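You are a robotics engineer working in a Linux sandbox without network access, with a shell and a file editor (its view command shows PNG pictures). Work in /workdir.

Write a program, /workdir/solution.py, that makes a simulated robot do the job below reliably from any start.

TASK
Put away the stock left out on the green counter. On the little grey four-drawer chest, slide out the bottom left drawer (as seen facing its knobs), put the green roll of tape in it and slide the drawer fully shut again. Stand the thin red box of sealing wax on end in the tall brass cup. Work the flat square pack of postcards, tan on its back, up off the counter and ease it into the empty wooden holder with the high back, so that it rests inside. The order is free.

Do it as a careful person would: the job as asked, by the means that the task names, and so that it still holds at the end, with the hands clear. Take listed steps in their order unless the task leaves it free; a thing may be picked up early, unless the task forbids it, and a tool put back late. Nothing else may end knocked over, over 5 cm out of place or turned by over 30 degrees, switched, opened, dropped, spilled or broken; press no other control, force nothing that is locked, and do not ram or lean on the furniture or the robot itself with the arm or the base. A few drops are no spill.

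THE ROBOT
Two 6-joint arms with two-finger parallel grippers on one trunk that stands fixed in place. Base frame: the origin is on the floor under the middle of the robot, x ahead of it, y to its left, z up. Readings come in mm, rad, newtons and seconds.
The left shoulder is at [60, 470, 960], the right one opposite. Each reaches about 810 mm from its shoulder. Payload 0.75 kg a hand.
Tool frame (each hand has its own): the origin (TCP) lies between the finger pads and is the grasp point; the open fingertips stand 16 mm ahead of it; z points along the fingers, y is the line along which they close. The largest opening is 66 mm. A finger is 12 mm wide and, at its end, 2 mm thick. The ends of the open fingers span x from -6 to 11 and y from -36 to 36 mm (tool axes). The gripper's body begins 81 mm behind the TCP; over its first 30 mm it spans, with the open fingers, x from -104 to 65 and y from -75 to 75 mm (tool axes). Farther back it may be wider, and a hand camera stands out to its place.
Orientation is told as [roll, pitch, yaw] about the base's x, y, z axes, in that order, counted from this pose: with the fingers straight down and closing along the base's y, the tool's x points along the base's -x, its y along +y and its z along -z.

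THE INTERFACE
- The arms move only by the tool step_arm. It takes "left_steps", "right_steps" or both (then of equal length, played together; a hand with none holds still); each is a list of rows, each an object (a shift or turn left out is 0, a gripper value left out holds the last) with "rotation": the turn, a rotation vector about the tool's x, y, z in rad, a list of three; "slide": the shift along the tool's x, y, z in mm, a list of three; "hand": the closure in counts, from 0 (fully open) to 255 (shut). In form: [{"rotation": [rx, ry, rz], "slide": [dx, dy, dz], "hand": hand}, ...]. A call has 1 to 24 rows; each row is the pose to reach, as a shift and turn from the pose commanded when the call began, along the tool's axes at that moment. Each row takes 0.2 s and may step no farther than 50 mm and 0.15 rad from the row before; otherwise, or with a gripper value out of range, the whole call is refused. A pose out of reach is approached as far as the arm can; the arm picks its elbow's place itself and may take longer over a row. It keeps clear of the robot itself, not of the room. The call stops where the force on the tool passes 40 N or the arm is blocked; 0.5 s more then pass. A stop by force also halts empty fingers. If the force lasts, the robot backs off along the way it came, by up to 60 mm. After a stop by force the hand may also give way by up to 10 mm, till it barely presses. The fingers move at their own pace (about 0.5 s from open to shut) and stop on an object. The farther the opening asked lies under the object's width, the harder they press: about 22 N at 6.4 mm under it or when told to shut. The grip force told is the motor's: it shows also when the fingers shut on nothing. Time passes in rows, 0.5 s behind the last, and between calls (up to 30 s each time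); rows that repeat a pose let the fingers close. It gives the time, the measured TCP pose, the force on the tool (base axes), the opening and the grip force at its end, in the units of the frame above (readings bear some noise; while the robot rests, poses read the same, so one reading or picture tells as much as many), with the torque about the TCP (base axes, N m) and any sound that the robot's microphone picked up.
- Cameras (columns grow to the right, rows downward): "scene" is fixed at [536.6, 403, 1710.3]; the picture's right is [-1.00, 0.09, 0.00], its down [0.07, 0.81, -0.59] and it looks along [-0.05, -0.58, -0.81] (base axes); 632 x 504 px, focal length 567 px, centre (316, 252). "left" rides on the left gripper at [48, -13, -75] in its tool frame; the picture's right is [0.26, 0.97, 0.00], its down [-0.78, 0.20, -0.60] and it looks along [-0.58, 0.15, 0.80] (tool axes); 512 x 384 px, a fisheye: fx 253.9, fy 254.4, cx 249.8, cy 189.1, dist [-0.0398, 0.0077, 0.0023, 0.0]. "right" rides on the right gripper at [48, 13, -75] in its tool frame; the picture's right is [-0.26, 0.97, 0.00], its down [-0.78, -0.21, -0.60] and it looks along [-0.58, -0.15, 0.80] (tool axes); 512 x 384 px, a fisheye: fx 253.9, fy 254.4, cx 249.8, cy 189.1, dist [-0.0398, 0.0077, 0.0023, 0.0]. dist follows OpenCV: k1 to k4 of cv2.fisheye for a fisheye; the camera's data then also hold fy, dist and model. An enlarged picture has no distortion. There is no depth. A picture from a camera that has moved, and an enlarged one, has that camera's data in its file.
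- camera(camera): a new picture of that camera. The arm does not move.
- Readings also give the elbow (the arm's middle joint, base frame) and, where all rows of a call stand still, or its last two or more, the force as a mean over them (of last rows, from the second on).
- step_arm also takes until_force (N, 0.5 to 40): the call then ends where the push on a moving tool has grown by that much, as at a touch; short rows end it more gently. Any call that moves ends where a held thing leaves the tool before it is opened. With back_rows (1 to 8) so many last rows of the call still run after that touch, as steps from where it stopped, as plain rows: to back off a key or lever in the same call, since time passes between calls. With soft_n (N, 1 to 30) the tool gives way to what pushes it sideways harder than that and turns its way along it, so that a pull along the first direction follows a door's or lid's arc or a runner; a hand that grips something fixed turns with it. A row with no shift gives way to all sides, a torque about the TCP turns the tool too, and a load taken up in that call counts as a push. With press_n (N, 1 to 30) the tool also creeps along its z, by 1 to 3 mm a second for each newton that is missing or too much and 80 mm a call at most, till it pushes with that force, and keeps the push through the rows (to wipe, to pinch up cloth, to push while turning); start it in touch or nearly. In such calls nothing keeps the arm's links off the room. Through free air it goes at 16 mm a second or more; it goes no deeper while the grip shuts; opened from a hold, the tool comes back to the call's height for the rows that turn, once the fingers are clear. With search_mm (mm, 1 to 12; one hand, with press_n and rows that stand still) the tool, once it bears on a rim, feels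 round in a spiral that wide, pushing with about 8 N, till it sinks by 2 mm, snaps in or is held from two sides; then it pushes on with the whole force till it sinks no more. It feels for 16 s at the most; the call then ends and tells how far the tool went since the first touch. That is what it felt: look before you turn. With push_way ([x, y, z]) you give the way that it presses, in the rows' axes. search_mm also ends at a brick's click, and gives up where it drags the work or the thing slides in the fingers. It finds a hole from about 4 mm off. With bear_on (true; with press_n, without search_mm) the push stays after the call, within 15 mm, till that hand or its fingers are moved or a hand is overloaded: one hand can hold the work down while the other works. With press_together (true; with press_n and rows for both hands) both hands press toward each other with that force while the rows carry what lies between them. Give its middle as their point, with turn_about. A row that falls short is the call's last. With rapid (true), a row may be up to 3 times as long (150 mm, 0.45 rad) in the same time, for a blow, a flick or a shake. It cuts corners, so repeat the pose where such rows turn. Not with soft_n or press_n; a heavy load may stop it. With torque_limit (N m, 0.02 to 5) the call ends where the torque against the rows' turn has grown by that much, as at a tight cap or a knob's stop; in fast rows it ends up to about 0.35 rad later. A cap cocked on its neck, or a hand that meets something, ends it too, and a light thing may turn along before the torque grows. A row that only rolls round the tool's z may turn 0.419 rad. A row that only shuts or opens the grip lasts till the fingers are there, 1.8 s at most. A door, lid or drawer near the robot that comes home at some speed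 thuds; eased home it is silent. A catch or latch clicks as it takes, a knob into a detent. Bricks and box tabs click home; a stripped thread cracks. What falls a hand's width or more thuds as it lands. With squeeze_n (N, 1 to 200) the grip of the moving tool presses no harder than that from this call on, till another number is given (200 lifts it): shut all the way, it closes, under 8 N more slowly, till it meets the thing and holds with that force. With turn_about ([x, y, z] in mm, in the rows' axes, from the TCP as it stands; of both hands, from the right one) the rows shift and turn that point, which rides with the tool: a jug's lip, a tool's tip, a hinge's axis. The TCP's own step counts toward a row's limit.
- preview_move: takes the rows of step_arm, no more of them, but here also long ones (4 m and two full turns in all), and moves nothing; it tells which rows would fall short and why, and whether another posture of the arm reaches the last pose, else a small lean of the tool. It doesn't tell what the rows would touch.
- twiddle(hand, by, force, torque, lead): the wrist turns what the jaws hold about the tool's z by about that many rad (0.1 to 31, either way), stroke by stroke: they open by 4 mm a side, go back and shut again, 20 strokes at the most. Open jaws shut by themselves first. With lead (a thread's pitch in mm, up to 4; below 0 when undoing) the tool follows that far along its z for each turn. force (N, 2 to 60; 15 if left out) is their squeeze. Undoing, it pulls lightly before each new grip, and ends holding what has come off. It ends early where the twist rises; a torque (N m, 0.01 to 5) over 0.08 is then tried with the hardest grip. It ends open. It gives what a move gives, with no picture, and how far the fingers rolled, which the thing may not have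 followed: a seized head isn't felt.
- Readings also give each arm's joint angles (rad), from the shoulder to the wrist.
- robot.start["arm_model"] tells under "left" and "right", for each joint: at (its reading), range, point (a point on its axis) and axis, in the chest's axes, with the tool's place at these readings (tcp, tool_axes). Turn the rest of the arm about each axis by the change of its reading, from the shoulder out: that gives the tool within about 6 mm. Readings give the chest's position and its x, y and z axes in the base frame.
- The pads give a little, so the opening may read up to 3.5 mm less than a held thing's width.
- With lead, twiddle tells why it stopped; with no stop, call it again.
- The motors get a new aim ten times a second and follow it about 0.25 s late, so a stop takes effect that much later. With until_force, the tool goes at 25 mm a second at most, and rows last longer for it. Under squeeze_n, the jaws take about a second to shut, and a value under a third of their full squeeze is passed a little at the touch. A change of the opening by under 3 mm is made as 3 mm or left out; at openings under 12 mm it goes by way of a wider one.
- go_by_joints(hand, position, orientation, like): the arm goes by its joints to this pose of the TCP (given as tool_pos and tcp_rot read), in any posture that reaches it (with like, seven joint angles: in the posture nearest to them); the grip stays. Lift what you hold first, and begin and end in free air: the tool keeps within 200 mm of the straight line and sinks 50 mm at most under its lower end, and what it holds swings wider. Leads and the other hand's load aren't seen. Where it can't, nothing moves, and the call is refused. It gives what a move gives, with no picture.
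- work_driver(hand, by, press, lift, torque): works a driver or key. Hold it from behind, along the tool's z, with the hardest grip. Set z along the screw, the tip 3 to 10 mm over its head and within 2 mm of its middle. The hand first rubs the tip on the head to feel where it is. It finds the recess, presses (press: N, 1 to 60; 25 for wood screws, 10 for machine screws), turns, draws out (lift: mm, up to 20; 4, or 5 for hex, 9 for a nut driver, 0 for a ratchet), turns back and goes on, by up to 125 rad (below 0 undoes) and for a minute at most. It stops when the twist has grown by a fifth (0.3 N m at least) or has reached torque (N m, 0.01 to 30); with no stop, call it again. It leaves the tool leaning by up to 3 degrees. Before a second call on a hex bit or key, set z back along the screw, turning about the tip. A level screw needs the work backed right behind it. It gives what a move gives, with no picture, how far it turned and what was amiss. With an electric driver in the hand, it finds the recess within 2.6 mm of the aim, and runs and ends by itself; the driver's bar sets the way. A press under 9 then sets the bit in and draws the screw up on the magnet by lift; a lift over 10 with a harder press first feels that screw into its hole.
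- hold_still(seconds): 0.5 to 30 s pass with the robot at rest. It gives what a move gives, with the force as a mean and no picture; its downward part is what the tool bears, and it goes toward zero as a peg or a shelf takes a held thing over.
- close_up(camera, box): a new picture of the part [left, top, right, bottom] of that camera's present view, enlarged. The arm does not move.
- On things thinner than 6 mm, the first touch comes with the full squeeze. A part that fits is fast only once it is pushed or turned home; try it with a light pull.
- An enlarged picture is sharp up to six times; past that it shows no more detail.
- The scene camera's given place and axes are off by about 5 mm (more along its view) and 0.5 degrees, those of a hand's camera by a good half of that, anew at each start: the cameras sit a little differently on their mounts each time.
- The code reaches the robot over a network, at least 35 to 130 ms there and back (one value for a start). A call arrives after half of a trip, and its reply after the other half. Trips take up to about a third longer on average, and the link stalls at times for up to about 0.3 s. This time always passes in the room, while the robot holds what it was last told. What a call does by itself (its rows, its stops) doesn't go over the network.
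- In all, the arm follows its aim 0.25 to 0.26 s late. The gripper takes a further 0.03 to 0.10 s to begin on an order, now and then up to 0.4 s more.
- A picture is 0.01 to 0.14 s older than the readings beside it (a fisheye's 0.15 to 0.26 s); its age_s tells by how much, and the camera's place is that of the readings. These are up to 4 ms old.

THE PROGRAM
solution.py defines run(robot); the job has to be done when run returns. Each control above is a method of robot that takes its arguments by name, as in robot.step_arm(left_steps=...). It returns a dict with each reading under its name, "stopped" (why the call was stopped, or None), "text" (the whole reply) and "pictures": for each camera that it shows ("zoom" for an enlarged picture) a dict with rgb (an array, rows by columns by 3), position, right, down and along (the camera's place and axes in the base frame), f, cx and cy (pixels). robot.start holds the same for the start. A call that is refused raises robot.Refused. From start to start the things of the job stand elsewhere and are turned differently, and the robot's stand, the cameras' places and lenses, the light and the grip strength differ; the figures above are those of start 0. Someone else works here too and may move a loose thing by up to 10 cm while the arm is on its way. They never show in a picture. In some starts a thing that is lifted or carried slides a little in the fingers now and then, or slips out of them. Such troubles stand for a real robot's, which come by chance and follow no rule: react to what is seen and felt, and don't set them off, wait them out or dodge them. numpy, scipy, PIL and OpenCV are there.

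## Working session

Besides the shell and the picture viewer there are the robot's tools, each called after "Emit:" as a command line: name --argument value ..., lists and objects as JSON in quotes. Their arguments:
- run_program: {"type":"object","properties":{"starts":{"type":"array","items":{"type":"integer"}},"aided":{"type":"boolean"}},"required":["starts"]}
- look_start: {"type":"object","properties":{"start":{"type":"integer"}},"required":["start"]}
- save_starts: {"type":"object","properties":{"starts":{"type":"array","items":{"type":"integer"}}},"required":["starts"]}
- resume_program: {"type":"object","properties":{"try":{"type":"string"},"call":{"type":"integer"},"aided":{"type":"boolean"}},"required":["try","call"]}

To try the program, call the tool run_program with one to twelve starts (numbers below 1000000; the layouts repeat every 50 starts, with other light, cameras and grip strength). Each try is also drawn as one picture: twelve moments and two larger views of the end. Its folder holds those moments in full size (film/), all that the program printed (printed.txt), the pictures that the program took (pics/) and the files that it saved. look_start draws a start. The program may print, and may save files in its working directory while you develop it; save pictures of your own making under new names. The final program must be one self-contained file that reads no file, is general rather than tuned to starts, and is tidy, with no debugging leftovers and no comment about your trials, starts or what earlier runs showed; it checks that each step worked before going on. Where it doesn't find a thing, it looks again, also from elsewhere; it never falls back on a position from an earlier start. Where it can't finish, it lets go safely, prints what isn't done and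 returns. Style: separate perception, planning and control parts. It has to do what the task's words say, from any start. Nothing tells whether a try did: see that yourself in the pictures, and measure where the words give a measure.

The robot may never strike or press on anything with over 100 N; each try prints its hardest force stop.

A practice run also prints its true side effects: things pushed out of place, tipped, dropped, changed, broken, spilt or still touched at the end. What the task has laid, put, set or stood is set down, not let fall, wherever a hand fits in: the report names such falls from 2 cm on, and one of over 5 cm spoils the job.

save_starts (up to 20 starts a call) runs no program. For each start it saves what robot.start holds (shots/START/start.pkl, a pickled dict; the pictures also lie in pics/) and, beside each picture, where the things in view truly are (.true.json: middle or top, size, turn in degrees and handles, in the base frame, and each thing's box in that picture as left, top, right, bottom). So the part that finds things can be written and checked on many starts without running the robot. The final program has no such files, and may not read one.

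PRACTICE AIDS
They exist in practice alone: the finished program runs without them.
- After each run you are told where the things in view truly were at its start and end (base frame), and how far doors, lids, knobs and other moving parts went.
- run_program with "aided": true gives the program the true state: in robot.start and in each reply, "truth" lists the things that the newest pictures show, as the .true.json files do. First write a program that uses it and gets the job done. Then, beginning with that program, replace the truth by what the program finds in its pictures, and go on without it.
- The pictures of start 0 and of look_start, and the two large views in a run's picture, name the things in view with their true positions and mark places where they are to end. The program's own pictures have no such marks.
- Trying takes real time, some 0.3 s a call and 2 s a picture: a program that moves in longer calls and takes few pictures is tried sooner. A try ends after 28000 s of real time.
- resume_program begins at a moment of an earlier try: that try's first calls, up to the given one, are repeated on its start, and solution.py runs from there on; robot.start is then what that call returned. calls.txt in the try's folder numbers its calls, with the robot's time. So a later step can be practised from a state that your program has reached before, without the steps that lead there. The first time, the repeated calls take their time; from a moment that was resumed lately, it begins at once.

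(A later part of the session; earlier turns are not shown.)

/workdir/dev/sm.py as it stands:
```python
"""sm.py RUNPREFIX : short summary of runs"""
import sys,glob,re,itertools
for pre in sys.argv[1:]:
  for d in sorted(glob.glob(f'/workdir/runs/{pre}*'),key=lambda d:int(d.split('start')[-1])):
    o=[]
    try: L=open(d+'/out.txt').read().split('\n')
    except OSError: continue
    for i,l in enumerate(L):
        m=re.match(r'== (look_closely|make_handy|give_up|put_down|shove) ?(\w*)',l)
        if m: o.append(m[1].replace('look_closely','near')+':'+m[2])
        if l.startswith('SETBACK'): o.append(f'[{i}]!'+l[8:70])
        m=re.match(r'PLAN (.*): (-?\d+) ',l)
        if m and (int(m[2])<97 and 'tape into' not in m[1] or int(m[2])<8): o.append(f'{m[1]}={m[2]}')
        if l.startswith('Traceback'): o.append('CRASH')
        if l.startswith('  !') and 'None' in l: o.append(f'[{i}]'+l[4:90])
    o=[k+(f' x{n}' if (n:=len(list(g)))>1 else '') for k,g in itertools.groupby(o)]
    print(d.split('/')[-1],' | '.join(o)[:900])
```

Emit:
run_program --starts '[1146,1101,1104,1106,1108,1111,1114,1115]'

```text
start 1146: the program ran to its end; ended at 1052 s after 476 calls; force stops 0; side effects: none; picture: runs/033_start1146/film.png
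truly, at the start (base frame, mm): third small drawer middle [597.0, 18.0, 888.0], slid to 0.0 (shut 0.0, open 50.0); washi tape roll middle [358.0, 139.0, 867.0], turned -133.0 degrees; third small drawer tray top [597.0, 18.0, 868.0], turned -90.0 degrees; sealing wax box middle [326.0, 301.0, 883.0], turned 15.0 degrees; brass cup top [489.0, 285.0, 864.0], turned 54.0 degrees; postcard pack middle [312.0, -159.0, 863.0], turned -90.0 degrees; postcard box top [557.0, -216.0, 865.0], turned 103.0 degrees; brass cup middle [489.0, 285.0, 910.0], turned 54.0 degrees; cash key middle [501.0, 397.0, 965.0], slid to -0.0 (shut 0.0, open 3.0); add key middle [543.0, 397.0, 965.0], slid to -0.0 (shut 0.0, open 3.0); three key middle [501.0, 442.0, 965.0], slid to -0.0 (shut 0.0, open 3.0); second small drawer middle [597.0, -58.0, 953.0], slid to 0.0 (shut 0.0, open 50.0); first small drawer middle [597.0, 18.0, 953.0], slid to 0.0 (shut 0.0, open 50.0); six key middle [543.0, 442.0, 965.0], slid to -0.0 (shut 0.0, open 3.0); postcard box middle [557.0, -216.0, 901.0], turned 103.0 degrees; small drawer chest middle [600.0, -20.0, 927.0], turned -90.0 degrees
truly, at the end (base frame, mm): third small drawer middle [599.0, 18.0, 888.0], slid to -0.0 (shut 0.0, open 50.0); third small drawer tray top [599.0, 18.0, 868.0], turned -91.0 degrees; sealing wax box middle [486.0, 287.0, 918.0], turned 123.0 degrees; postcard pack middle [523.0, -224.0, 916.0], turned -77.0 degrees; postcard box top [557.0, -216.0, 865.0], turned 103.0 degrees; cash key middle [501.0, 397.0, 965.0], slid to -0.0 (shut 0.0, open 3.0); brass cup middle [489.0, 285.0, 910.0], turned 54.0 degrees; three key middle [501.0, 442.0, 965.0], slid to -0.0 (shut 0.0, open 3.0); zero key middle [459.0,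 520.0, 965.0], slid to -0.0 (shut 0.0, open 3.0); add key middle [543.0, 397.0, 965.0], slid to -0.0 (shut 0.0, open 3.0); two key middle [501.0, 481.0, 965.0], slid to -0.0 (shut 0.0, open 3.0); six key middle [543.0, 442.0, 965.0], slid to -0.0 (shut 0.0, open 3.0); one key middle [501.0, 520.0, 965.0], slid to -0.0 (shut 0.0, open 3.0); five key middle [543.0, 481.0, 965.0], slid to -0.0 (shut 0.0, open 3.0); clear key middle [585.0, 397.0, 965.0], slid to -0.0 (shut 0.0, open 3.0); postcard box middle [557.0, -216.0, 901.0], turned 103.0 degrees
truly, parts that move: third small drawer slides from 0 (shut) to 50 (open) mm: 0 at the start, 0 to 50 on the way, -0 at the end; cash key slides from 0 (shut) to 3 (open) mm: -0 at the start, -0 to -0 on the way, -0 at the end; add key slides from 0 (shut) to 3 (open) mm: -0 at the start, -0 to -0 on the way, -0 at the end; three key slides from 0 (shut) to 3 (open) mm: -0 at the start, -0 to -0 on the way, -0 at the end; second small drawer slides from 0 (shut) to 50 (open) mm: 0 at the start, 0 to 0 on the way, 0 at the end; first small drawer slides from 0 (shut) to 50 (open) mm: 0 at the start, 0 to 0 on the way, 0 at the end; six key slides from 0 (shut) to 3 (open) mm: -0 at the start, -0 to -0 on the way, -0 at the end; clear key slides from 0 (shut) to 3 (open) mm: -0 at the start, -0 to -0 on the way, -0 at the end
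Setback: the pack has slid in the fingers.
Setback: the pack has slid in the fingers.
Setback: the pack has slid in the fingers.
Setback: the pack has slid in the fingers.
Setback: the pack has slid in the fingers.
Setback: the pack has slid in the fingers.

start 1101: the program ran to its end; ended at 430 s after 208 calls; force stops 0; side effects: none; picture: runs/033_start1101/film.png
truly, at the start (base frame, mm): third small drawer middle [547.0, -32.0, 888.0], slid to 0.0 (shut 0.0, open 50.0); washi tape roll middle [261.0, 10.0, 867.0], turned -54.0 degrees; third small drawer tray top [547.0, -32.0, 868.0], turned -90.0 degrees; sealing wax box middle [358.0, 168.0, 883.0], turned -177.0 degrees; brass cup top [536.0, 139.0, 864.0], turned 126.0 degrees; postcard pack middle [262.0, -209.0, 863.0], turned -90.0 degrees; second small drawer middle [547.0, -108.0, 953.0], slid to 0.0 (shut 0.0, open 50.0); cash key middle [451.0, 347.0, 965.0], slid to -0.0 (shut 0.0, open 3.0); brass cup middle [536.0, 139.0, 910.0], turned 126.0 degrees; first small drawer middle [547.0, -32.0, 953.0], slid to 0.0 (shut 0.0, open 50.0); small drawer chest middle [550.0, -70.0, 927.0], turned -90.0 degrees; postcard box middle [500.0, -239.0, 901.0], turned 18.0 degrees; fourth small drawer middle [547.0, -108.0, 888.0], slid to 0.0 (shut 0.0, open 50.0); six key middle [493.0, 392.0, 965.0], slid to -0.0 (shut 0.0, open 3.0); spray bottle trigger middle [643.0, -250.0, 1085.0], turned to -0.0 degrees (shut 0.0, open 20.0); zero key middle [409.0, 470.0, 965.0], slid to -0.0 (shut 0.0, open 3.0)
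truly, at the end (base frame, mm): third small drawer middle [550.0, -32.0, 888.0], slid to -0.0 (shut 0.0, open 50.0); sealing wax box middle [535.0, 139.0, 918.0], turned -68.0 degrees; brass cup top [536.0, 139.0, 864.0], turned 126.0 degrees; postcard pack middle [489.0, -207.0, 916.0], turned 18.0 degrees; postcard box top [500.0, -239.0, 865.0], turned 18.0 degrees; cash key middle [451.0, 347.0, 965.0], slid to -0.0 (shut 0.0, open 3.0); three key middle [451.0, 392.0, 965.0], slid to -0.0 (shut 0.0, open 3.0); two dollar coin middle [372.0, 372.0, 876.0], turned -90.0 degrees; zero key middle [409.0, 470.0, 965.0], slid to -0.0 (shut 0.0, open 3.0); two key middle [451.0, 431.0, 965.0], slid to -0.0 (shut 0.0, open 3.0); add key middle [493.0, 347.0, 965.0], slid to -0.0 (shut 0.0, open 3.0); one key middle [451.0, 470.0, 965.0], slid to -0.0 (shut 0.0, open 3.0); clear key middle [535.0, 347.0, 965.0], slid to -0.0 (shut 0.0, open 3.0); four key middle [493.0, 470.0, 965.0], slid to -0.0 (shut 0.0, open 3.0); cash drawer middle [433.0, 469.0, 889.0], slid to 0.0 (shut 0.0, open 170.0); postcard box middle [500.0, -239.0, 901.0], turned 18.0 degrees
truly, parts that move: third small drawer slides from 0 (shut) to 50 (open) mm: 0 at the start, 0 to 50 on the way, -0 at the end; second small drawer slides from 0 (shut) to 50 (open) mm: 0 at the start, 0 to 0.1 on the way, 0.1 at the end; cash key slides from 0 (shut) to 3 (open) mm: -0 at the start, -0 to -0 on the way, -0 at the end; first small drawer slides from 0 (shut) to 50 (open) mm: 0 at the start, 0 to 0 on the way, 0 at the end; fourth small drawer slides from 0 (shut) to 50 (open) mm: 0 at the start, 0 to 0 on the way, 0 at the end; six key slides from 0 (shut) to 3 (open) mm: -0 at the start, -0 to -0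 on the way, -0 at the end; spray bottle trigger turns from 0 (shut) to 20 (open) degrees: -0 at the start, -0 to -0 on the way, -0 at the end; zero key slides from 0 (shut) to 3 (open) mm: -0 at the start, -0 to -0 on the way, -0 at the end

start 1104: the program ran to its end; ended at 436 s after 211 calls; force stops 0; side effects: none; picture: runs/033_start1104/film.png
truly, at the start (base frame, mm): third small drawer middle [547.0, -32.0, 888.0], slid to 0.0 (shut 0.0, open 50.0); washi tape roll middle [360.0, 148.0, 867.0], turned 43.0 degrees; sealing wax box middle [276.0, 68.0, 883.0], turned 140.0 degrees; brass cup top [519.0, 82.0, 864.0], turned -100.0 degrees; postcard pack middle [262.0, -209.0, 863.0], turned -90.0 degrees; postcard box top [434.0, -231.0, 865.0], turned -79.0 degrees; postcard box middle [434.0, -231.0, 901.0], turned -79.0 degrees; second small drawer middle [547.0, -108.0, 953.0], slid to 0.0 (shut 0.0, open 50.0); brass cup middle [519.0, 82.0, 910.0], turned -100.0 degrees; cash key middle [451.0, 347.0, 965.0], slid to -0.0 (shut 0.0, open 3.0); first small drawer middle [547.0, -32.0, 953.0], slid to 0.0 (shut 0.0, open 50.0); spray bottle trigger middle [643.0, -250.0, 1085.0], turned to -0.0 degrees (shut 0.0, open 20.0); small drawer chest middle [550.0, -70.0, 927.0], turned -90.0 degrees; add key middle [493.0, 347.0, 965.0], slid to -0.0 (shut 0.0, open 3.0); fourth small drawer middle [547.0, -108.0, 888.0], slid to 0.0 (shut 0.0, open 50.0); clear key middle [535.0, 347.0, 965.0], slid to -0.0 (shut 0.0, open 3.0)
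truly, at the end (base frame, mm): third small drawer middle [547.0, -33.0, 888.0], slid to -0.0 (shut 0.0, open 50.0); sealing wax box middle [520.0, 81.0, 918.0], turned 50.0 degrees; brass cup top [519.0, 82.0, 864.0], turned -100.0 degrees; postcard pack middle [468.0, -224.0, 916.0], turned 101.0 degrees; postcard box top [434.0, -231.0, 865.0], turned -79.0 degrees; cash key middle [451.0, 347.0, 965.0], slid to -0.0 (shut 0.0, open 3.0); two dollar coin middle [372.0, 372.0, 876.0], turned -90.0 degrees; zero key middle [409.0, 470.0, 965.0], slid to -0.0 (shut 0.0, open 3.0); two key middle [451.0, 431.0, 965.0], slid to -0.0 (shut 0.0, open 3.0); add key middle [493.0, 347.0, 965.0], slid to -0.0 (shut 0.0, open 3.0); postcard box middle [434.0, -231.0, 901.0], turned -79.0 degrees; one key middle [451.0, 470.0, 965.0], slid to -0.0 (shut 0.0, open 3.0); clear key middle [535.0, 347.0, 965.0], slid to -0.0 (shut 0.0, open 3.0); four key middle [493.0, 470.0, 965.0], slid to -0.0 (shut 0.0, open 3.0); cash drawer middle [433.0, 469.0, 889.0], slid to 0.0 (shut 0.0, open 170.0); cash register middle [500.0, 470.0, 960.0], turned -90.0 degrees
truly, parts that move: third small drawer slides from 0 (shut) to 50 (open) mm: 0 at the start, 0 to 50 on the way, -0 at the end; second small drawer slides from 0 (shut) to 50 (open) mm: 0 at the start, 0 to 0.2 on the way, 0.2 at the end; cash key slides from 0 (shut) to 3 (open) mm: -0 at the start, -0 to -0 on the way, -0 at the end; first small drawer slides from 0 (shut) to 50 (open) mm: 0 at the start, 0 to 0.2 on the way, 0.2 at the end; spray bottle trigger turns from 0 (shut) to 20 (open) degrees: -0 at the start, -0 to -0 on the way, -0 at the end; add key slides from 0 (shut) to 3 (open) mm: -0 at the start, -0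 to -0 on the way, -0 at the end; fourth small drawer slides from 0 (shut) to 50 (open) mm: 0 at the start, 0 to 0 on the way, 0 at the end; clear key slides from 0 (shut) to 3 (open) mm: -0 at the start, -0 to -0 on the way, -0 at the end
Setback: the pack has slid in the fingers.

start 1106: the program ran to its end; ended at 437 s after 205 calls; force stops 0; side effects: none; picture: runs/033_start1106/film.png
truly, at the start (base frame, mm): third small drawer middle [597.0, -82.0, 888.0], slid to 0.0 (shut 0.0, open 50.0); washi tape roll middle [435.0, -20.0, 867.0], turned 33.0 degrees; third small drawer tray top [597.0, -82.0, 868.0], turned -90.0 degrees; sealing wax box middle [327.0, 178.0, 883.0], turned -111.0 degrees; brass cup top [695.0, 58.0, 864.0], turned -137.0 degrees; postcard pack middle [312.0, -259.0, 863.0], turned -90.0 degrees; postcard box top [520.0, -370.0, 865.0], turned 130.0 degrees; second small drawer middle [596.0, -158.0, 953.0], slid to 0.0 (shut 0.0, open 50.0); cash key middle [501.0, 297.0, 965.0], slid to -0.0 (shut 0.0, open 3.0); first small drawer middle [597.0, -82.0, 953.0], slid to 0.0 (shut 0.0, open 50.0); small drawer chest middle [600.0, -120.0, 927.0], turned -90.0 degrees; add key middle [543.0, 297.0, 965.0], slid to -0.0 (shut 0.0, open 3.0); fourth small drawer middle [596.0, -158.0, 888.0], slid to 0.0 (shut 0.0, open 50.0); postcard box middle [520.0, -370.0, 901.0], turned 130.0 degrees; clear key middle [585.0, 297.0, 965.0], slid to -0.0 (shut 0.0, open 3.0); spray bottle trigger middle [693.0, -300.0, 1085.0], turned to -0.0 degrees (shut 0.0, open 20.0)
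truly, at the end (base frame, mm): third small drawer middle [598.0, -82.0, 888.0], slid to -0.0 (shut 0.0, open 50.0); third small drawer tray top [598.0, -82.0, 868.0], turned -90.0 degrees; sealing wax box middle [697.0, 59.0, 918.0], turned -116.0 degrees; brass cup top [695.0, 58.0, 864.0], turned -137.0 degrees; postcard pack middle [494.0, -392.0, 915.0], turned -50.0 degrees; postcard box top [520.0, -370.0, 865.0], turned 130.0 degrees; cash key middle [501.0, 297.0, 965.0], slid to -0.0 (shut 0.0, open 3.0); three key middle [501.0, 342.0, 965.0], slid to -0.0 (shut 0.0, open 3.0); add key middle [543.0, 297.0, 965.0], slid to -0.0 (shut 0.0, open 3.0); six key middle [543.0, 342.0, 965.0], slid to -0.0 (shut 0.0, open 3.0); five key middle [543.0, 381.0, 965.0], slid to -0.0 (shut 0.0, open 3.0); cash drawer middle [483.0, 419.0, 889.0], slid to 0.0 (shut 0.0, open 170.0); postcard box middle [520.0, -370.0, 901.0], turned 130.0 degrees; clear key middle [585.0, 297.0, 965.0], slid to -0.0 (shut 0.0, open 3.0); nine key middle [585.0, 342.0, 965.0], slid to -0.0 (shut 0.0, open 3.0); eight key middle [585.0, 381.0, 965.0], slid to -0.0 (shut 0.0, open 3.0)
truly, parts that move: third small drawer slides from 0 (shut) to 50 (open) mm: 0 at the start, 0 to 50 on the way, -0 at the end; second small drawer slides from 0 (shut) to 50 (open) mm: 0 at the start, 0 to 0.1 on the way, 0.1 at the end; cash key slides from 0 (shut) to 3 (open) mm: -0 at the start, -0 to -0 on the way, -0 at the end; first small drawer slides from 0 (shut) to 50 (open) mm: 0 at the start, 0 to 0.1 on the way, 0.1 at the end; add key slides from 0 (shut) to 3 (open) mm: -0 at the start, -0 to -0 on the way, -0 at the end; fourth small drawer slides from 0 (shut) to 50 (open) mm: 0 at the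 start, 0 to 0 on the way, 0 at the end; clear key slides from 0 (shut) to 3 (open) mm: -0 at the start, -0 to -0 on the way, -0 at the end; spray bottle trigger turns from 0 (shut) to 20 (open) degrees: -0 at the start, -0 to -0 on the way, -0 at the end

start 1108: the program ran to its end; ended at 423 s after 210 calls; force stops 0; side effects: none; picture: runs/033_start1108/film.png
truly, at the start (base frame, mm): third small drawer middle [647.0, -32.0, 888.0], slid to 0.0 (shut 0.0, open 50.0); washi tape roll middle [473.0, 156.0, 867.0], turned -156.0 degrees; third small drawer tray top [647.0, -32.0, 868.0], turned -90.0 degrees; sealing wax box middle [445.0, 97.0, 883.0], turned -88.0 degrees; postcard pack middle [362.0, -209.0, 863.0], turned -90.0 degrees; postcard box top [575.0, -220.0, 865.0], turned -1.0 degrees; brass cup middle [575.0, 146.0, 910.0], turned -40.0 degrees; cash key middle [551.0, 347.0, 965.0], slid to -0.0 (shut 0.0, open 3.0); postcard box middle [575.0, -220.0, 901.0], turned -1.0 degrees; second small drawer middle [647.0, -108.0, 953.0], slid to 0.0 (shut 0.0, open 50.0); three key middle [551.0, 392.0, 965.0], slid to -0.0 (shut 0.0, open 3.0); add key middle [593.0, 347.0, 965.0], slid to -0.0 (shut 0.0, open 3.0); first small drawer middle [647.0, -32.0, 953.0], slid to 0.0 (shut 0.0, open 50.0); small drawer chest middle [650.0, -70.0, 927.0], turned -90.0 degrees
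truly, at the end (base frame, mm): third small drawer middle [648.0, -32.0, 888.0], slid to -0.0 (shut 0.0, open 50.0); third small drawer tray top [649.0, -32.0, 868.0], turned -90.0 degrees; sealing wax box middle [574.0, 148.0, 918.0], turned 58.0 degrees; postcard pack middle [576.0, -186.0, 916.0], turned -1.0 degrees; postcard box top [575.0, -220.0, 865.0], turned -1.0 degrees; cash key middle [551.0, 347.0, 965.0], slid to -0.0 (shut 0.0, open 3.0); zero key middle [509.0, 470.0, 965.0], slid to -0.0 (shut 0.0, open 3.0); three key middle [551.0, 392.0, 965.0], slid to -0.0 (shut 0.0, open 3.0); two key middle [551.0, 431.0, 965.0], slid to -0.0 (shut 0.0, open 3.0); add key middle [593.0, 347.0, 965.0], slid to -0.0 (shut 0.0, open 3.0); one key middle [551.0, 470.0, 965.0], slid to -0.0 (shut 0.0, open 3.0); six key middle [593.0, 392.0, 965.0], slid to -0.0 (shut 0.0, open 3.0); five key middle [593.0, 431.0, 965.0], slid to -0.0 (shut 0.0, open 3.0); cash drawer middle [533.0, 469.0, 889.0], slid to 0.0 (shut 0.0, open 170.0); postcard box middle [575.0, -220.0, 901.0], turned -1.0 degrees; brass cup middle [575.0, 146.0, 910.0], turned -40.0 degrees
truly, parts that move: third small drawer slides from 0 (shut) to 50 (open) mm: 0 at the start, 0 to 50 on the way, -0 at the end; cash key slides from 0 (shut) to 3 (open) mm: -0 at the start, -0 to -0 on the way, -0 at the end; second small drawer slides from 0 (shut) to 50 (open) mm: 0 at the start, 0 to 0.1 on the way, 0.1 at the end; three key slides from 0 (shut) to 3 (open) mm: -0 at the start, -0 to -0 on the way, -0 at the end; add key slides from 0 (shut) to 3 (open) mm: -0 at the start, -0 to -0 on the way, -0 at the end; first small drawer slides from 0 (shut) to 50 (open) mm: 0 at the start, 0 to 0.1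 on the way, 0.1 at the end; zero key slides from 0 (shut) to 3 (open) mm: -0 at the start, -0 to -0 on the way, -0 at the end; two key slides from 0 (shut) to 3 (open) mm: -0 at the start, -0 to -0 on the way, -0 at the end

start 1111: the program ran to its end; ended at 487 s after 231 calls; force stops 0; side effects: none; picture: runs/033_start1111/film.png
truly, at the start (base frame, mm): third small drawer middle [597.0, -32.0, 888.0], slid to 0.0 (shut 0.0, open 50.0); washi tape roll middle [315.0, 31.0, 867.0], turned 39.0 degrees; third small drawer tray top [597.0, -32.0, 868.0], turned -90.0 degrees; sealing wax box middle [436.0, 224.0, 883.0], turned 50.0 degrees; brass cup top [700.0, 86.0, 864.0], turned -67.0 degrees; postcard pack middle [312.0, -209.0, 863.0], turned -90.0 degrees; postcard box top [483.0, -275.0, 865.0], turned -87.0 degrees; postcard box middle [483.0, -275.0, 901.0], turned -87.0 degrees; second small drawer middle [597.0, -108.0, 953.0], slid to 0.0 (shut 0.0, open 50.0); first small drawer middle [597.0, -32.0, 953.0], slid to 0.0 (shut 0.0, open 50.0); cash key middle [501.0, 347.0, 965.0], slid to -0.0 (shut 0.0, open 3.0); small drawer chest middle [600.0, -70.0, 927.0], turned -90.0 degrees; fourth small drawer middle [597.0, -108.0, 888.0], slid to 0.0 (shut 0.0, open 50.0); spray bottle trigger middle [693.0, -250.0, 1085.0], turned to -0.0 degrees (shut 0.0, open 20.0); add key middle [543.0, 347.0, 965.0], slid to -0.0 (shut 0.0, open 3.0); three key middle [501.0, 392.0, 965.0], slid to -0.0 (shut 0.0, open 3.0)
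truly, at the end (base frame, mm): third small drawer middle [598.0, -32.0, 888.0], slid to -0.0 (shut 0.0, open 50.0); third small drawer tray top [598.0, -32.0, 868.0], turned -91.0 degrees; sealing wax box middle [699.0, 85.0, 918.0], turned -115.0 degrees; brass cup top [700.0, 86.0, 864.0], turned -67.0 degrees; postcard pack middle [517.0, -273.0, 915.0], turned 93.0 degrees; postcard box top [483.0, -275.0, 865.0], turned -87.0 degrees; cash key middle [501.0, 347.0, 965.0], slid to -0.0 (shut 0.0, open 3.0); three key middle [501.0, 392.0, 965.0], slid to -0.0 (shut 0.0, open 3.0); zero key middle [459.0, 470.0, 965.0], slid to -0.0 (shut 0.0, open 3.0); two key middle [501.0, 431.0, 965.0], slid to -0.0 (shut 0.0, open 3.0); postcard box middle [483.0, -275.0, 901.0], turned -87.0 degrees; add key middle [543.0, 347.0, 965.0], slid to -0.0 (shut 0.0, open 3.0); one key middle [501.0, 470.0, 965.0], slid to -0.0 (shut 0.0, open 3.0); six key middle [543.0, 392.0, 965.0], slid to -0.0 (shut 0.0, open 3.0); five key middle [543.0, 431.0, 965.0], slid to -0.0 (shut 0.0, open 3.0); cash drawer middle [483.0, 469.0, 889.0], slid to 0.0 (shut 0.0, open 170.0)
truly, parts that move: third small drawer slides from 0 (shut) to 50 (open) mm: 0 at the start, 0 to 50 on the way, -0 at the end; second small drawer slides from 0 (shut) to 50 (open) mm: 0 at the start, 0 to 0.2 on the way, 0.2 at the end; first small drawer slides from 0 (shut) to 50 (open) mm: 0 at the start, 0 to 0 on the way, 0 at the end; cash key slides from 0 (shut) to 3 (open) mm: -0 at the start, -0 to -0 on the way, -0 at the end; fourth small drawer slides from 0 (shut) to 50 (open) mm: 0 at the start, 0 to 0 on the way, 0 at the end; spray bottle trigger turns from 0 (shut) to 20 (open) degrees: -0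 at the start, -0 to -0 on the way, -0 at the end; add key slides from 0 (shut) to 3 (open) mm: -0 at the start, -0 to -0 on the way, -0 at the end; three key slides from 0 (shut) to 3 (open) mm: -0 at the start, -0 to -0 on the way, -0 at the end

start 1114: the program ran to its end; ended at 420 s after 197 calls; force stops 0; side effects: none; picture: runs/033_start1114/film.png
truly, at the start (base frame, mm): third small drawer middle [597.0, -32.0, 888.0], slid to 0.0 (shut 0.0, open 50.0); washi tape roll middle [438.0, 75.0, 867.0], turned 44.0 degrees; third small drawer tray top [597.0, -32.0, 868.0], turned -90.0 degrees; sealing wax box middle [335.0, 90.0, 883.0], turned -24.0 degrees; postcard pack middle [312.0, -209.0, 863.0], turned -90.0 degrees; postcard box top [491.0, -266.0, 865.0], turned -46.0 degrees; cash key middle [501.0, 347.0, 965.0], slid to -0.0 (shut 0.0, open 3.0); first small drawer middle [597.0, -32.0, 953.0], slid to 0.0 (shut 0.0, open 50.0); postcard box middle [491.0, -266.0, 901.0], turned -46.0 degrees; add key middle [543.0, 347.0, 965.0], slid to -0.0 (shut 0.0, open 3.0); second small drawer middle [597.0, -108.0, 953.0], slid to 0.0 (shut 0.0, open 50.0); brass cup middle [615.0, 167.0, 910.0], turned 22.0 degrees; small drawer chest middle [600.0, -70.0, 927.0], turned -90.0 degrees; clear key middle [585.0, 347.0, 965.0], slid to -0.0 (shut 0.0, open 3.0); fourth small drawer middle [597.0, -108.0, 888.0], slid to 0.0 (shut 0.0, open 50.0); nine key middle [585.0, 392.0, 965.0], slid to -0.0 (shut 0.0, open 3.0)
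truly, at the end (base frame, mm): third small drawer middle [599.0, -32.0, 888.0], slid to -0.0 (shut 0.0, open 50.0); third small drawer tray top [600.0, -32.0, 868.0], turned -91.0 degrees; sealing wax box middle [614.0, 165.0, 918.0], turned -105.0 degrees; postcard pack middle [516.0, -242.0, 916.0], turned -46.0 degrees; postcard box top [491.0, -266.0, 865.0], turned -46.0 degrees; cash key middle [501.0, 347.0, 965.0], slid to -0.0 (shut 0.0, open 3.0); zero key middle [459.0, 470.0, 965.0], slid to -0.0 (shut 0.0, open 3.0); add key middle [543.0, 347.0, 965.0], slid to -0.0 (shut 0.0, open 3.0); postcard box middle [491.0, -266.0, 901.0], turned -46.0 degrees; one key middle [501.0, 470.0, 965.0], slid to -0.0 (shut 0.0, open 3.0); clear key middle [585.0, 347.0, 965.0], slid to -0.0 (shut 0.0, open 3.0); cash drawer middle [483.0, 469.0, 889.0], slid to 0.0 (shut 0.0, open 170.0); cash register middle [550.0, 470.0, 960.0], turned -90.0 degrees; second small drawer middle [598.0, -108.0, 953.0], slid to 0.0 (shut 0.0, open 50.0); desk lamp middle [551.0, -510.0, 1088.0], turned -90.0 degrees; brass cup middle [615.0, 167.0, 910.0], turned 22.0 degrees
truly, parts that move: third small drawer slides from 0 (shut) to 50 (open) mm: 0 at the start, 0 to 50 on the way, -0 at the end; cash key slides from 0 (shut) to 3 (open) mm: -0 at the start, -0 to -0 on the way, -0 at the end; first small drawer slides from 0 (shut) to 50 (open) mm: 0 at the start, 0 to 0 on the way, 0 at the end; add key slides from 0 (shut) to 3 (open) mm: -0 at the start, -0 to -0 on the way, -0 at the end; second small drawer slides from 0 (shut) to 50 (open) mm: 0 at the start, 0 to 0 on the way, 0 at the end; clear key slides from 0 (shut) to 3 (open) mm: -0 at the start, -0 to -0 on the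 way, -0 at the end; fourth small drawer slides from 0 (shut) to 50 (open) mm: 0 at the start, 0 to 0 on the way, 0 at the end; nine key slides from 0 (shut) to 3 (open) mm: -0 at the start, -0 to -0 on the way, -0 at the end

start 1115: the program ran to its end; ended at 453 s after 209 calls; force stops 0; side effects: none; picture: runs/033_start1115/film.png
truly, at the start (base frame, mm): third small drawer middle [647.0, -32.0, 888.0], slid to 0.0 (shut 0.0, open 50.0); washi tape roll middle [413.0, 105.0, 867.0], turned -90.0 degrees; third small drawer tray top [647.0, -32.0, 868.0], turned -90.0 degrees; sealing wax box middle [356.0, 145.0, 883.0], turned -161.0 degrees; brass cup top [675.0, 136.0, 864.0], turned -71.0 degrees; postcard pack middle [362.0, -209.0, 863.0], turned -90.0 degrees; postcard box top [520.0, -232.0, 865.0], turned -113.0 degrees; postcard box middle [520.0, -232.0, 901.0], turned -113.0 degrees; second small drawer middle [647.0, -108.0, 953.0], slid to 0.0 (shut 0.0, open 50.0); first small drawer middle [647.0, -32.0, 953.0], slid to 0.0 (shut 0.0, open 50.0); add key middle [593.0, 347.0, 965.0], slid to -0.0 (shut 0.0, open 3.0); small drawer chest middle [650.0, -70.0, 927.0], turned -90.0 degrees; fourth small drawer middle [647.0, -108.0, 888.0], slid to 0.0 (shut 0.0, open 50.0)
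truly, at the end (base frame, mm): third small drawer middle [648.0, -32.0, 888.0], slid to -0.0 (shut 0.0, open 50.0); third small drawer tray top [648.0, -32.0, 868.0], turned -90.0 degrees; sealing wax box middle [675.0, 136.0, 918.0], turned 59.0 degrees; brass cup top [675.0, 136.0, 864.0], turned -71.0 degrees; postcard pack middle [551.0, -245.0, 915.0], turned -113.0 degrees; postcard box top [520.0, -232.0, 865.0], turned -113.0 degrees; cash key middle [551.0, 347.0, 965.0], slid to -0.0 (shut 0.0, open 3.0); three key middle [551.0, 392.0, 965.0], slid to -0.0 (shut 0.0, open 3.0); postcard box middle [520.0, -232.0, 901.0], turned -113.0 degrees; two key middle [551.0, 431.0, 965.0], slid to -0.0 (shut 0.0, open 3.0); add key middle [593.0, 347.0, 965.0], slid to -0.0 (shut 0.0, open 3.0); one key middle [551.0, 470.0, 965.0], slid to -0.0 (shut 0.0, open 3.0); six key middle [593.0, 392.0, 965.0], slid to -0.0 (shut 0.0, open 3.0); five key middle [593.0, 431.0, 965.0], slid to -0.0 (shut 0.0, open 3.0); cash drawer middle [533.0, 469.0, 889.0], slid to 0.0 (shut 0.0, open 170.0); four key middle [593.0, 470.0, 965.0], slid to -0.0 (shut 0.0, open 3.0)
truly, parts that move: third small drawer slides from 0 (shut) to 50 (open) mm: 0 at the start, 0 to 50 on the way, -0 at the end; second small drawer slides from 0 (shut) to 50 (open) mm: 0 at the start, 0 to 0.2 on the way, 0.2 at the end; first small drawer slides from 0 (shut) to 50 (open) mm: 0 at the start, 0 to 0 on the way, 0 at the end; add key slides from 0 (shut) to 3 (open) mm: -0 at the start, -0 to -0 on the way, -0 at the end; fourth small drawer slides from 0 (shut) to 50 (open) mm: 0 at the start, 0 to 0 on the way, 0 at the end; zero key slides from 0 (shut) to 3 (open) mm: -0 at the start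, -0 to -0 on the way, -0 at the end; one key slides from 0 (shut) to 3 (open) mm: -0 at the start, -0 to -0 on the way, -0 at the end; cash drawer slides from 0 (shut) to 170 (open) mm: 0 at the start, 0 to 0 on the way, 0 at the end
```

```bash
cd /workdir/dev; python3 sm.py 033; cut -c1-200 ../runs/033_start1146/out.txt | head -150
```

```text
033_start1101 near:holder
033_start1104 [218]!the pack has slid in the fingers
033_start1106 near:tape
033_start1108 near:holder
033_start1111 [15]!there is no room to stand the wax in the cup | make_handy:wax | put_down:left | put the wax down=96 | near:holder
033_start1114 
033_start1115 
033_start1146 near:holder | [221]!the pack has slid in the fingers | near:holder | [248]!the pack has slid in the fingers | put_down:right | put the pack down=83 | near:holder | [274]!there is no room to take the pack | make_handy:pack | shove:pack | [324]!the pack has slid in the fingers | near:holder | [355]!the pack has slid in the fingers | put_down:right | put the pack down=83 | near:holder | [389]!there is no room to take the pack | make_handy:pack | shove:pack | [439]!the pack has slid in the fingers | near:holder | [468]!the pack has slid in the fingers | put_down:right | put the pack down=83 | near:holder | [495]!there is no room to take the pack | make_handy:pack | shove:pack
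look 0 call 0 take_in ['scene'] 5.1s {'chest': 0.39, 'holder': 0.18, 'cup': 0.44, 'pack': 0.57, 'wax': 0.0, 'tape': 0.4}  
look 1 call 0 track ['left', 'right'] 1.8s set()  
look 2 call 0 take_in ['scene', 'left', 'right'] 40.5s {'chest': 0.59, 'holder': 0.56, 'cup': 0.79, 'pack': 1.41, 'wax': 0.8, 'tape': 1.08}  
== survey (call 2)
PLAN rest the arm: 160 [260, 290, 1100] 0.2s
  l 3 rows 12 to [ 260.1  290.2 1099.7] err [-0.5  0.7 -0.6] F [ 6. -8.  7.] gap 66.1 
PLAN rest the arm: 160 [260, 290, 1100] 0.2s
  r 5 rows 19 to [ 260.4 -290.4 1099.9] err [-0.8  0.5 -0.1] F [5. 9. 8.] gap 66.1 
look 3 call 9 take_in ['scene', 'left', 'right'] 27.8s {'chest': 0.73, 'holder': 0.49, 'cup': 0.91, 'pack': 1.3, 'wax': 1.27, 'tape': 1.04}  
== stow_wax (call 9)
== find wax (call 9)
look 4 call 13 take_in ['scene', 'scene', 'left', 'right'] 11.5s {'wax': 1.8}  
== find cup (call 13)
look 5 call 17 take_in ['scene', 'scene', 'left', 'right'] 5.1s {'cup': 1.3}  
== with_room wax  (call 17)
PLAN stand the wax in the cup: 114 ['left', 0, 41, 18, 31, 15, 1, 0, 0, 5] 9.1s
== pick wax left (call 17)
== reach wax left (call 17)
  l 19 rows 21 to [352.6 213.6 927.1] err [ 1.8 -2.2  0.1] F [-12.  16.  -1.] gap 42.0 
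look 6 call 21 take_in ['left', 'scene'] 1.8s {}  
  l 22 rows 7 to [344.5 241.7 902.8] err [ 0.3 -1.  -0.7] F [ 13. -16.  -4.] gap 42.0 
look 7 call 23 take_in ['left'] 0.3s {}  
  l 24 rows 6 to [339.7 257.6 889.2] err [-0.3  0.  -0.4] F [ 12. -15.  -4.] gap 42.0 
look 8 call 25 take_in ['left'] 0.1s {}  
  l 26 rows 1 to [339.5 257.5 889.5] err [ 0.1 -0.2 -1. ] F [ 1. -1.  1.] gap 42.0 
== shut 200 (call 26)
   gap 13.0
  l 28 rows 6 to [339.6 257.2 923.5] err [ 1.  -1.9  0.6] F [-0.  1. -9.] gap 13.0 touch
look 9 call 30 take_in ['left', 'scene'] 0.7s {}  
look 10 call 30 locate ['left', 'scene'] 0.9s ('wax', 10, 0.15, '[-26.5   0.   37.9   1. ]')  
== set_in left  (call 30)
PLAN stand the wax in the cup: 112 [65, 0, 0, 0, 1] 1.1s
  l 33 rows 18 to [ 486.5  283.8 1091.8] err [ 1.2 -0.7  1.5] F [-8.  5. -3.] gap 13.0 
== check_way_in left cup  (call 33)
look 11 call 35 take_in ['left', 'scene'] 0.8s {}  
look 12 call 35 locate ['left', 'scene'] 0.2s ('wax', 10, 0.44, '[-26.5   0.1  36.9   1. ]')  
PLAN stand the wax in the cup: 112 [56, 2, 0, 1, 3] 1.9s
  l 36 rows 3 to [ 483.5  286.7 1091.2] err [-0.5  0.8 -1.6] F [ 14. -12.   4.] gap 13.0 
== check_way_in left cup  (call 36)
look 13 call 38 take_in ['left', 'scene'] 1.6s {}  
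look 14 call 38 locate ['left', 'scene'] 0.9s ('wax', 10, 0.43, '[-26.6   0.2  36.6   1. ]')  
  l 39 rows 8 to [ 483.8  286.8 1059.7] err [ 0.2 -0.3 -1.8] F [ 0. -1.  5.] gap 13.0 
== check_way_in left cup  (call 39)
look 15 call 41 take_in ['left', 'scene'] 1.1s {}  
look 16 call 41 locate ['left', 'scene'] 0.4s ('wax', 10, 0.51, '[-26.6   0.3  36.4   1. ]')  
  l 42 rows 8 to [ 484.9  287.  1028.3] err [-0.6  0.8 -1.6] F [ 1. -3.  6.] gap 13.0 
== check_way_in left cup  (call 42)
look 17 call 44 take_in ['left', 'scene'] 0.7s {}  
look 18 call 44 locate ['left', 'scene'] 0.1s ('wax', 10, 0.46, '[-26.5   0.4  36.5   1. ]')  
  l 45 rows 8 to [485.4 286.5 996.6] err [ 0.5  0.8 -0.1] F [ 1. -3.  4.] gap 13.0 
== check_way_in left cup  (call 45)
look 19 call 47 take_in ['left', 'scene'] 1.3s {}  
look 20 call 47 locate ['left', 'scene'] 3.6s ('wax', 10, 0.34, '[-26.7   0.4  36.4   1. ]')  
  l 48 rows 8 to [486.5 286.2 964.9] err [-0.4  0.8  0.1] F [ 1. -1.  6.] gap 13.0 touch
== let_go left 23.0 (call 48)
== confirm left wax (call 49)
  l 50 rows 9 to [ 486.1  287.  1015. ] err [ 0.6 -1.4  0.6] F [ 2.  0. -9.] gap 23.2 touch
look 21 call 52 take_in ['left', 'scene'] 11.6s {'wax': 0.47}  
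== stow_tape (call 52)
== find tape (call 52)
PLAN rest the arm: 160 [260, 290, 1100] 0.2s
  l 54 rows 14 to [ 259.6  289.6 1099.8] err [ 0.2 -0.5  1.1] F [10. -7.  4.] gap 23.2 
look 22 call 59 take_in ['scene', 'scene', 'left', 'right'] 3.0s {'tape': 1.25}  
== slide_drawer 50.0 (call 59)
== find chest (call 59)
look 23 call 63 take_in ['scene', 'scene', 'left', 'right'] 6.0s {'chest': 1.08}  
== with_room tape  (call 63)
PLAN take the knob: 115 ['left', 0, 33, 0] 1.1s
== reach drawer left (call 63)
  l 66 rows 22 to [501.6  17.7 935.9] err [ 0.2 -0.1  2.3] F [-9. 16.  2.] gap 36.0 
look 24 call 68 take_in ['left', 'scene'] 0.4s {}  
  l 69 rows 7 to [533.4  19.8 915. ] err [ 0.  -1.6  2.3] F [-12.  14.   3.] gap 36.0 
look 25 call 70 take_in ['left'] 0.1s {}  
  l 71 rows 6 to [551.5  19.2 903.6] err [-0.4 -0.4  0.6] F [-15.  17.   3.] gap 36.0 
look 26 call 72 take_in ['left'] 0.2s {}  
  l 73 rows 1 to [550.7  19.6 903.4] err [-0.4  0.1 -3.3] F [ 16. -23.  -6.] gap 36.0 
  l 74 rows 1 to [550.7  19.5 903.2] err [-0.6  0.1 -0.1] F [-7. 12. -1.] gap 36.0 
== shut 10 (call 74)
   gap 11.3
  l 76 rows 18 to [499.   19.5 903.3] err [ 1.6 -1.2  2.8] F [ 15. -20.  -5.] gap 11.3 touch
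== leave_knob left left (call 76)
  l 78 rows 5 to [462.9  18.4 930.5] err [ 1.1 -1.9  0.7] F [ 10. -17.  -5.] gap 36.0 touch
look 27 call 80 take_in ['left', 'scene'] 1.0s {}  
look 28 call 80 locate ['left', 'scene'] 0.2s ('drawer', 8, 0.44, '[-85.9  38.    0.2   1. ]')  
== with_room tape  (call 80)
PLAN rest the arm: 160 [260, 290, 1100] 0.1s
  l 81 rows 21 to [ 261.1  289.9 1100.8] err [ 0.4 -0.5  2.6] F [ 8. -8.  5.] gap 36.0 
PLAN take the tape: 111 ['left', 0, 56] 2.0s
== pick tape left (call 82)
== reach tape left (call 82)
  l 84 rows 10 to [335.5 166.2 930.1] err [ 0.3 -0.2 -0.6] F [-2. -1.  7.] gap 65.8 
look 29 call 86 take_in ['left', 'scene'] 0.7s {}  
  l 87 rows 7 to [348.9 150.8 899.6] err [-0.  1.  0.] F [-7.  9.  2.] gap 65.8 
look 30 call 88 take_in ['left'] 0.3s {}  
  l 89 rows 6 to [357.5 142.9 880.7] err [ 0.1  0.2 -0.3] F [-8.  7.  3.] gap 65.8 
look 31 call 90 take_in ['left'] 1.0s {}  
  l 91 rows 1 to [357.1 142.9 880.8] err [-0.1 -0.4 -0. ] F [10. -9. -5.] gap 65.8 
== shut 200 (call 91)
   gap 42.6
  l 93 rows 6 to [356.9 142.6 915.7] err [-0.3  0.2 -0.9] F [  0.  -0. -10.] gap 42.6 touch
look 32 call 95 take_in ['left', 'scene'] 0.5s {}  
look 33 call 95 locate ['left', 'scene'] 0.1s ('tape', 10, 0.43, '[ 4.  -0.  12.4  1. ]')  
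== hand_over left (call 95)
PLAN hand the tape over: 129 [90, 0, 139, 43, 57, 88, 28, 10] 5.3s
  l 96 rows 14 to [421.9  43.5 917. ] err [ 0.2  0.9 -1.1] F [-11.   8.   4.] gap 42.6 
look 34 call 98 take_in ['left', 'scene'] 0.5s {}  
look 35 call 98 locate ['left', 'scene'] 0.1s ('tape', 10, 0.64, '[ 4.1 -0.  12.9  1. ]')  
== reach tape right (call 98)
  r 100 rows 17 to [415.6 -42.  945.2] err [ 2.9 -0.   1.5] F [-9. -6.  4.] gap 40.0 
look 36 call 102 take_in ['right', 'scene'] 0.4s {}  
  r 103 rows 7 to [419.3  -9.3 927.5] err [ 1.6  0.4 -0.2] F [-11. -12.   2.] gap 40.0 
look 37 call 104 take_in ['right'] 0.2s {}  
  r 105 rows 6 to [421.5   9.8 916.4] err [0.7 0.2 0.5] F [-10. -12.   4.] gap 40.0 
look 38 call 106 take_in ['right'] 0.3s {}  
  r 107 rows 1 to [422.3   9.3 917.2] err [ 1.2 -1.3 -1.9] F [ 2.  3. -8.] gap 40.0 
  r 108 rows 1 to [422.4   9.3 917.2] err [ 1.5 -0.5 -0.1] F [ 4.  4. -1.] gap 40.0 
  r 109 rows 1 to [422.4   9.4 917.1] err [ 0.2 -0.   0.4] F [ 2.  3. -2.] gap 40.0 
== shut 200 (call 109)
   gap 14.2
  l 112 rows 5 to [421.2  87.1 939.4] err [ 0.9 -1.2 -0.2] F [12. -9. -6.] gap 65.5 touch
PLAN rest the arm: 160 [260, 290, 1100] 0.1s
  l 113 rows 18 to [ 259.6  290.3 1101. ] err [-1.3 -1.   2.2] F [ 6. -7.  3.] gap 65.5 
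look 39 call 116 take_in ['right', 'scene'] 1.8s {}  
look 40 call 116 locate ['right', 'scene'] 4.3s ('tape', 10, 0.11, '[ 1.9 -0.2 24.7  1. ]')  
== set_in right  (call 116)
PLAN put the tape into the drawer: 11 [135, 32, -7, 37, 55, -3, 2, 58] 33.6s
  r 117 rows 16 to [ 505.6    0.7 1002.5] err [-1.7  0.7 -1.7] F [-3. -4.  2.] gap 14.2 
== check_way_in right drawer  (call 117)
look 41 call 119 take_in ['right', 'scene'] 1.3s {}  
look 42 call 119 locate ['right', 'scene'] 4.7s ('tape', 10, 0.25, '[ 2.  -0.2 24.8  1. ]')  
look 43 call 119 locate ['right', 'scene'] 2.7s ('drawer', 8, 0.21, '[-85.6  38.    0.1   1. ]')  
PLAN put the tape into the drawer: 12 [-45, 27, -5, 37, 56, -2, -4, 47] 34.6s
  r 121 rows 10 to [ 496.2    7.2 1000.2] err [-3.9  0.3 -3.3] F [4. 4. 7.] gap 14.2 
== check_way_in right drawer  (call 121)
look 44 call 123 take_in ['right', 'scene'] 0.9s {}  
look 45 call 123 locate ['right', 'scene'] 2.9s ('tape', 10, 0.32, '[ 2.2 -0.6 24.6  1. ]')  
look 46 call 123 locate ['right', 'scene'] 0.2s ('drawer', 8, 0.36, '[-85.8  38.1   0.2   1. ]')  
  r 124 rows 8 to [507.    6.2 972. ] err [ 0.3 -0.2 -0.5] F [-4. -4.  4.] gap 14.2 
== check_way_in right drawer  (call 124)
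look 47 call 126 take_in ['right', 'scene'] 0.5s {}  
look 48 call 126 locate ['right', 'scene'] 2.1s ('tape', 10, 0.32, '[ 2.2 -0.7 24.7  1. ]')  
look 49 call 126 locate ['right', 'scene'] 0.1s ('drawer', 8, 0.4, '[-86.   38.1   0.2   1. ]')  
  r 127 rows 4 to [517.3   5.1 959.6] err [0.1 1.5 1.7] F [-11. -10.   0.] gap 14.2 
  r 128 rows 1 to [517.1   4.9 960.2] err [-0.5 -0.9 -0.7] F [ 4.  5. -0.] gap 14.2 
== check_way_in right drawer  (call 128)
look 50 call 130 take_in ['right', 'scene'] 0.3s {}  
look 51 call 130 locate ['right', 'scene'] 2.1s ('tape', 10, 0.3, '[ 2.2 -0.7 24.7  1. ]')  
look 52 call 130 locate ['right', 'scene'] 0.2s ('drawer', 8, 0.36, '[-86.   38.1   0.2   1. ]')  
  r 131 rows 10 to [544.4   2.9 931.5] err [-0.1  1.6  0.5] F [-22. -21.  -3.] gap 14.2 touch
== let_go right 20.2 (call 131)
```

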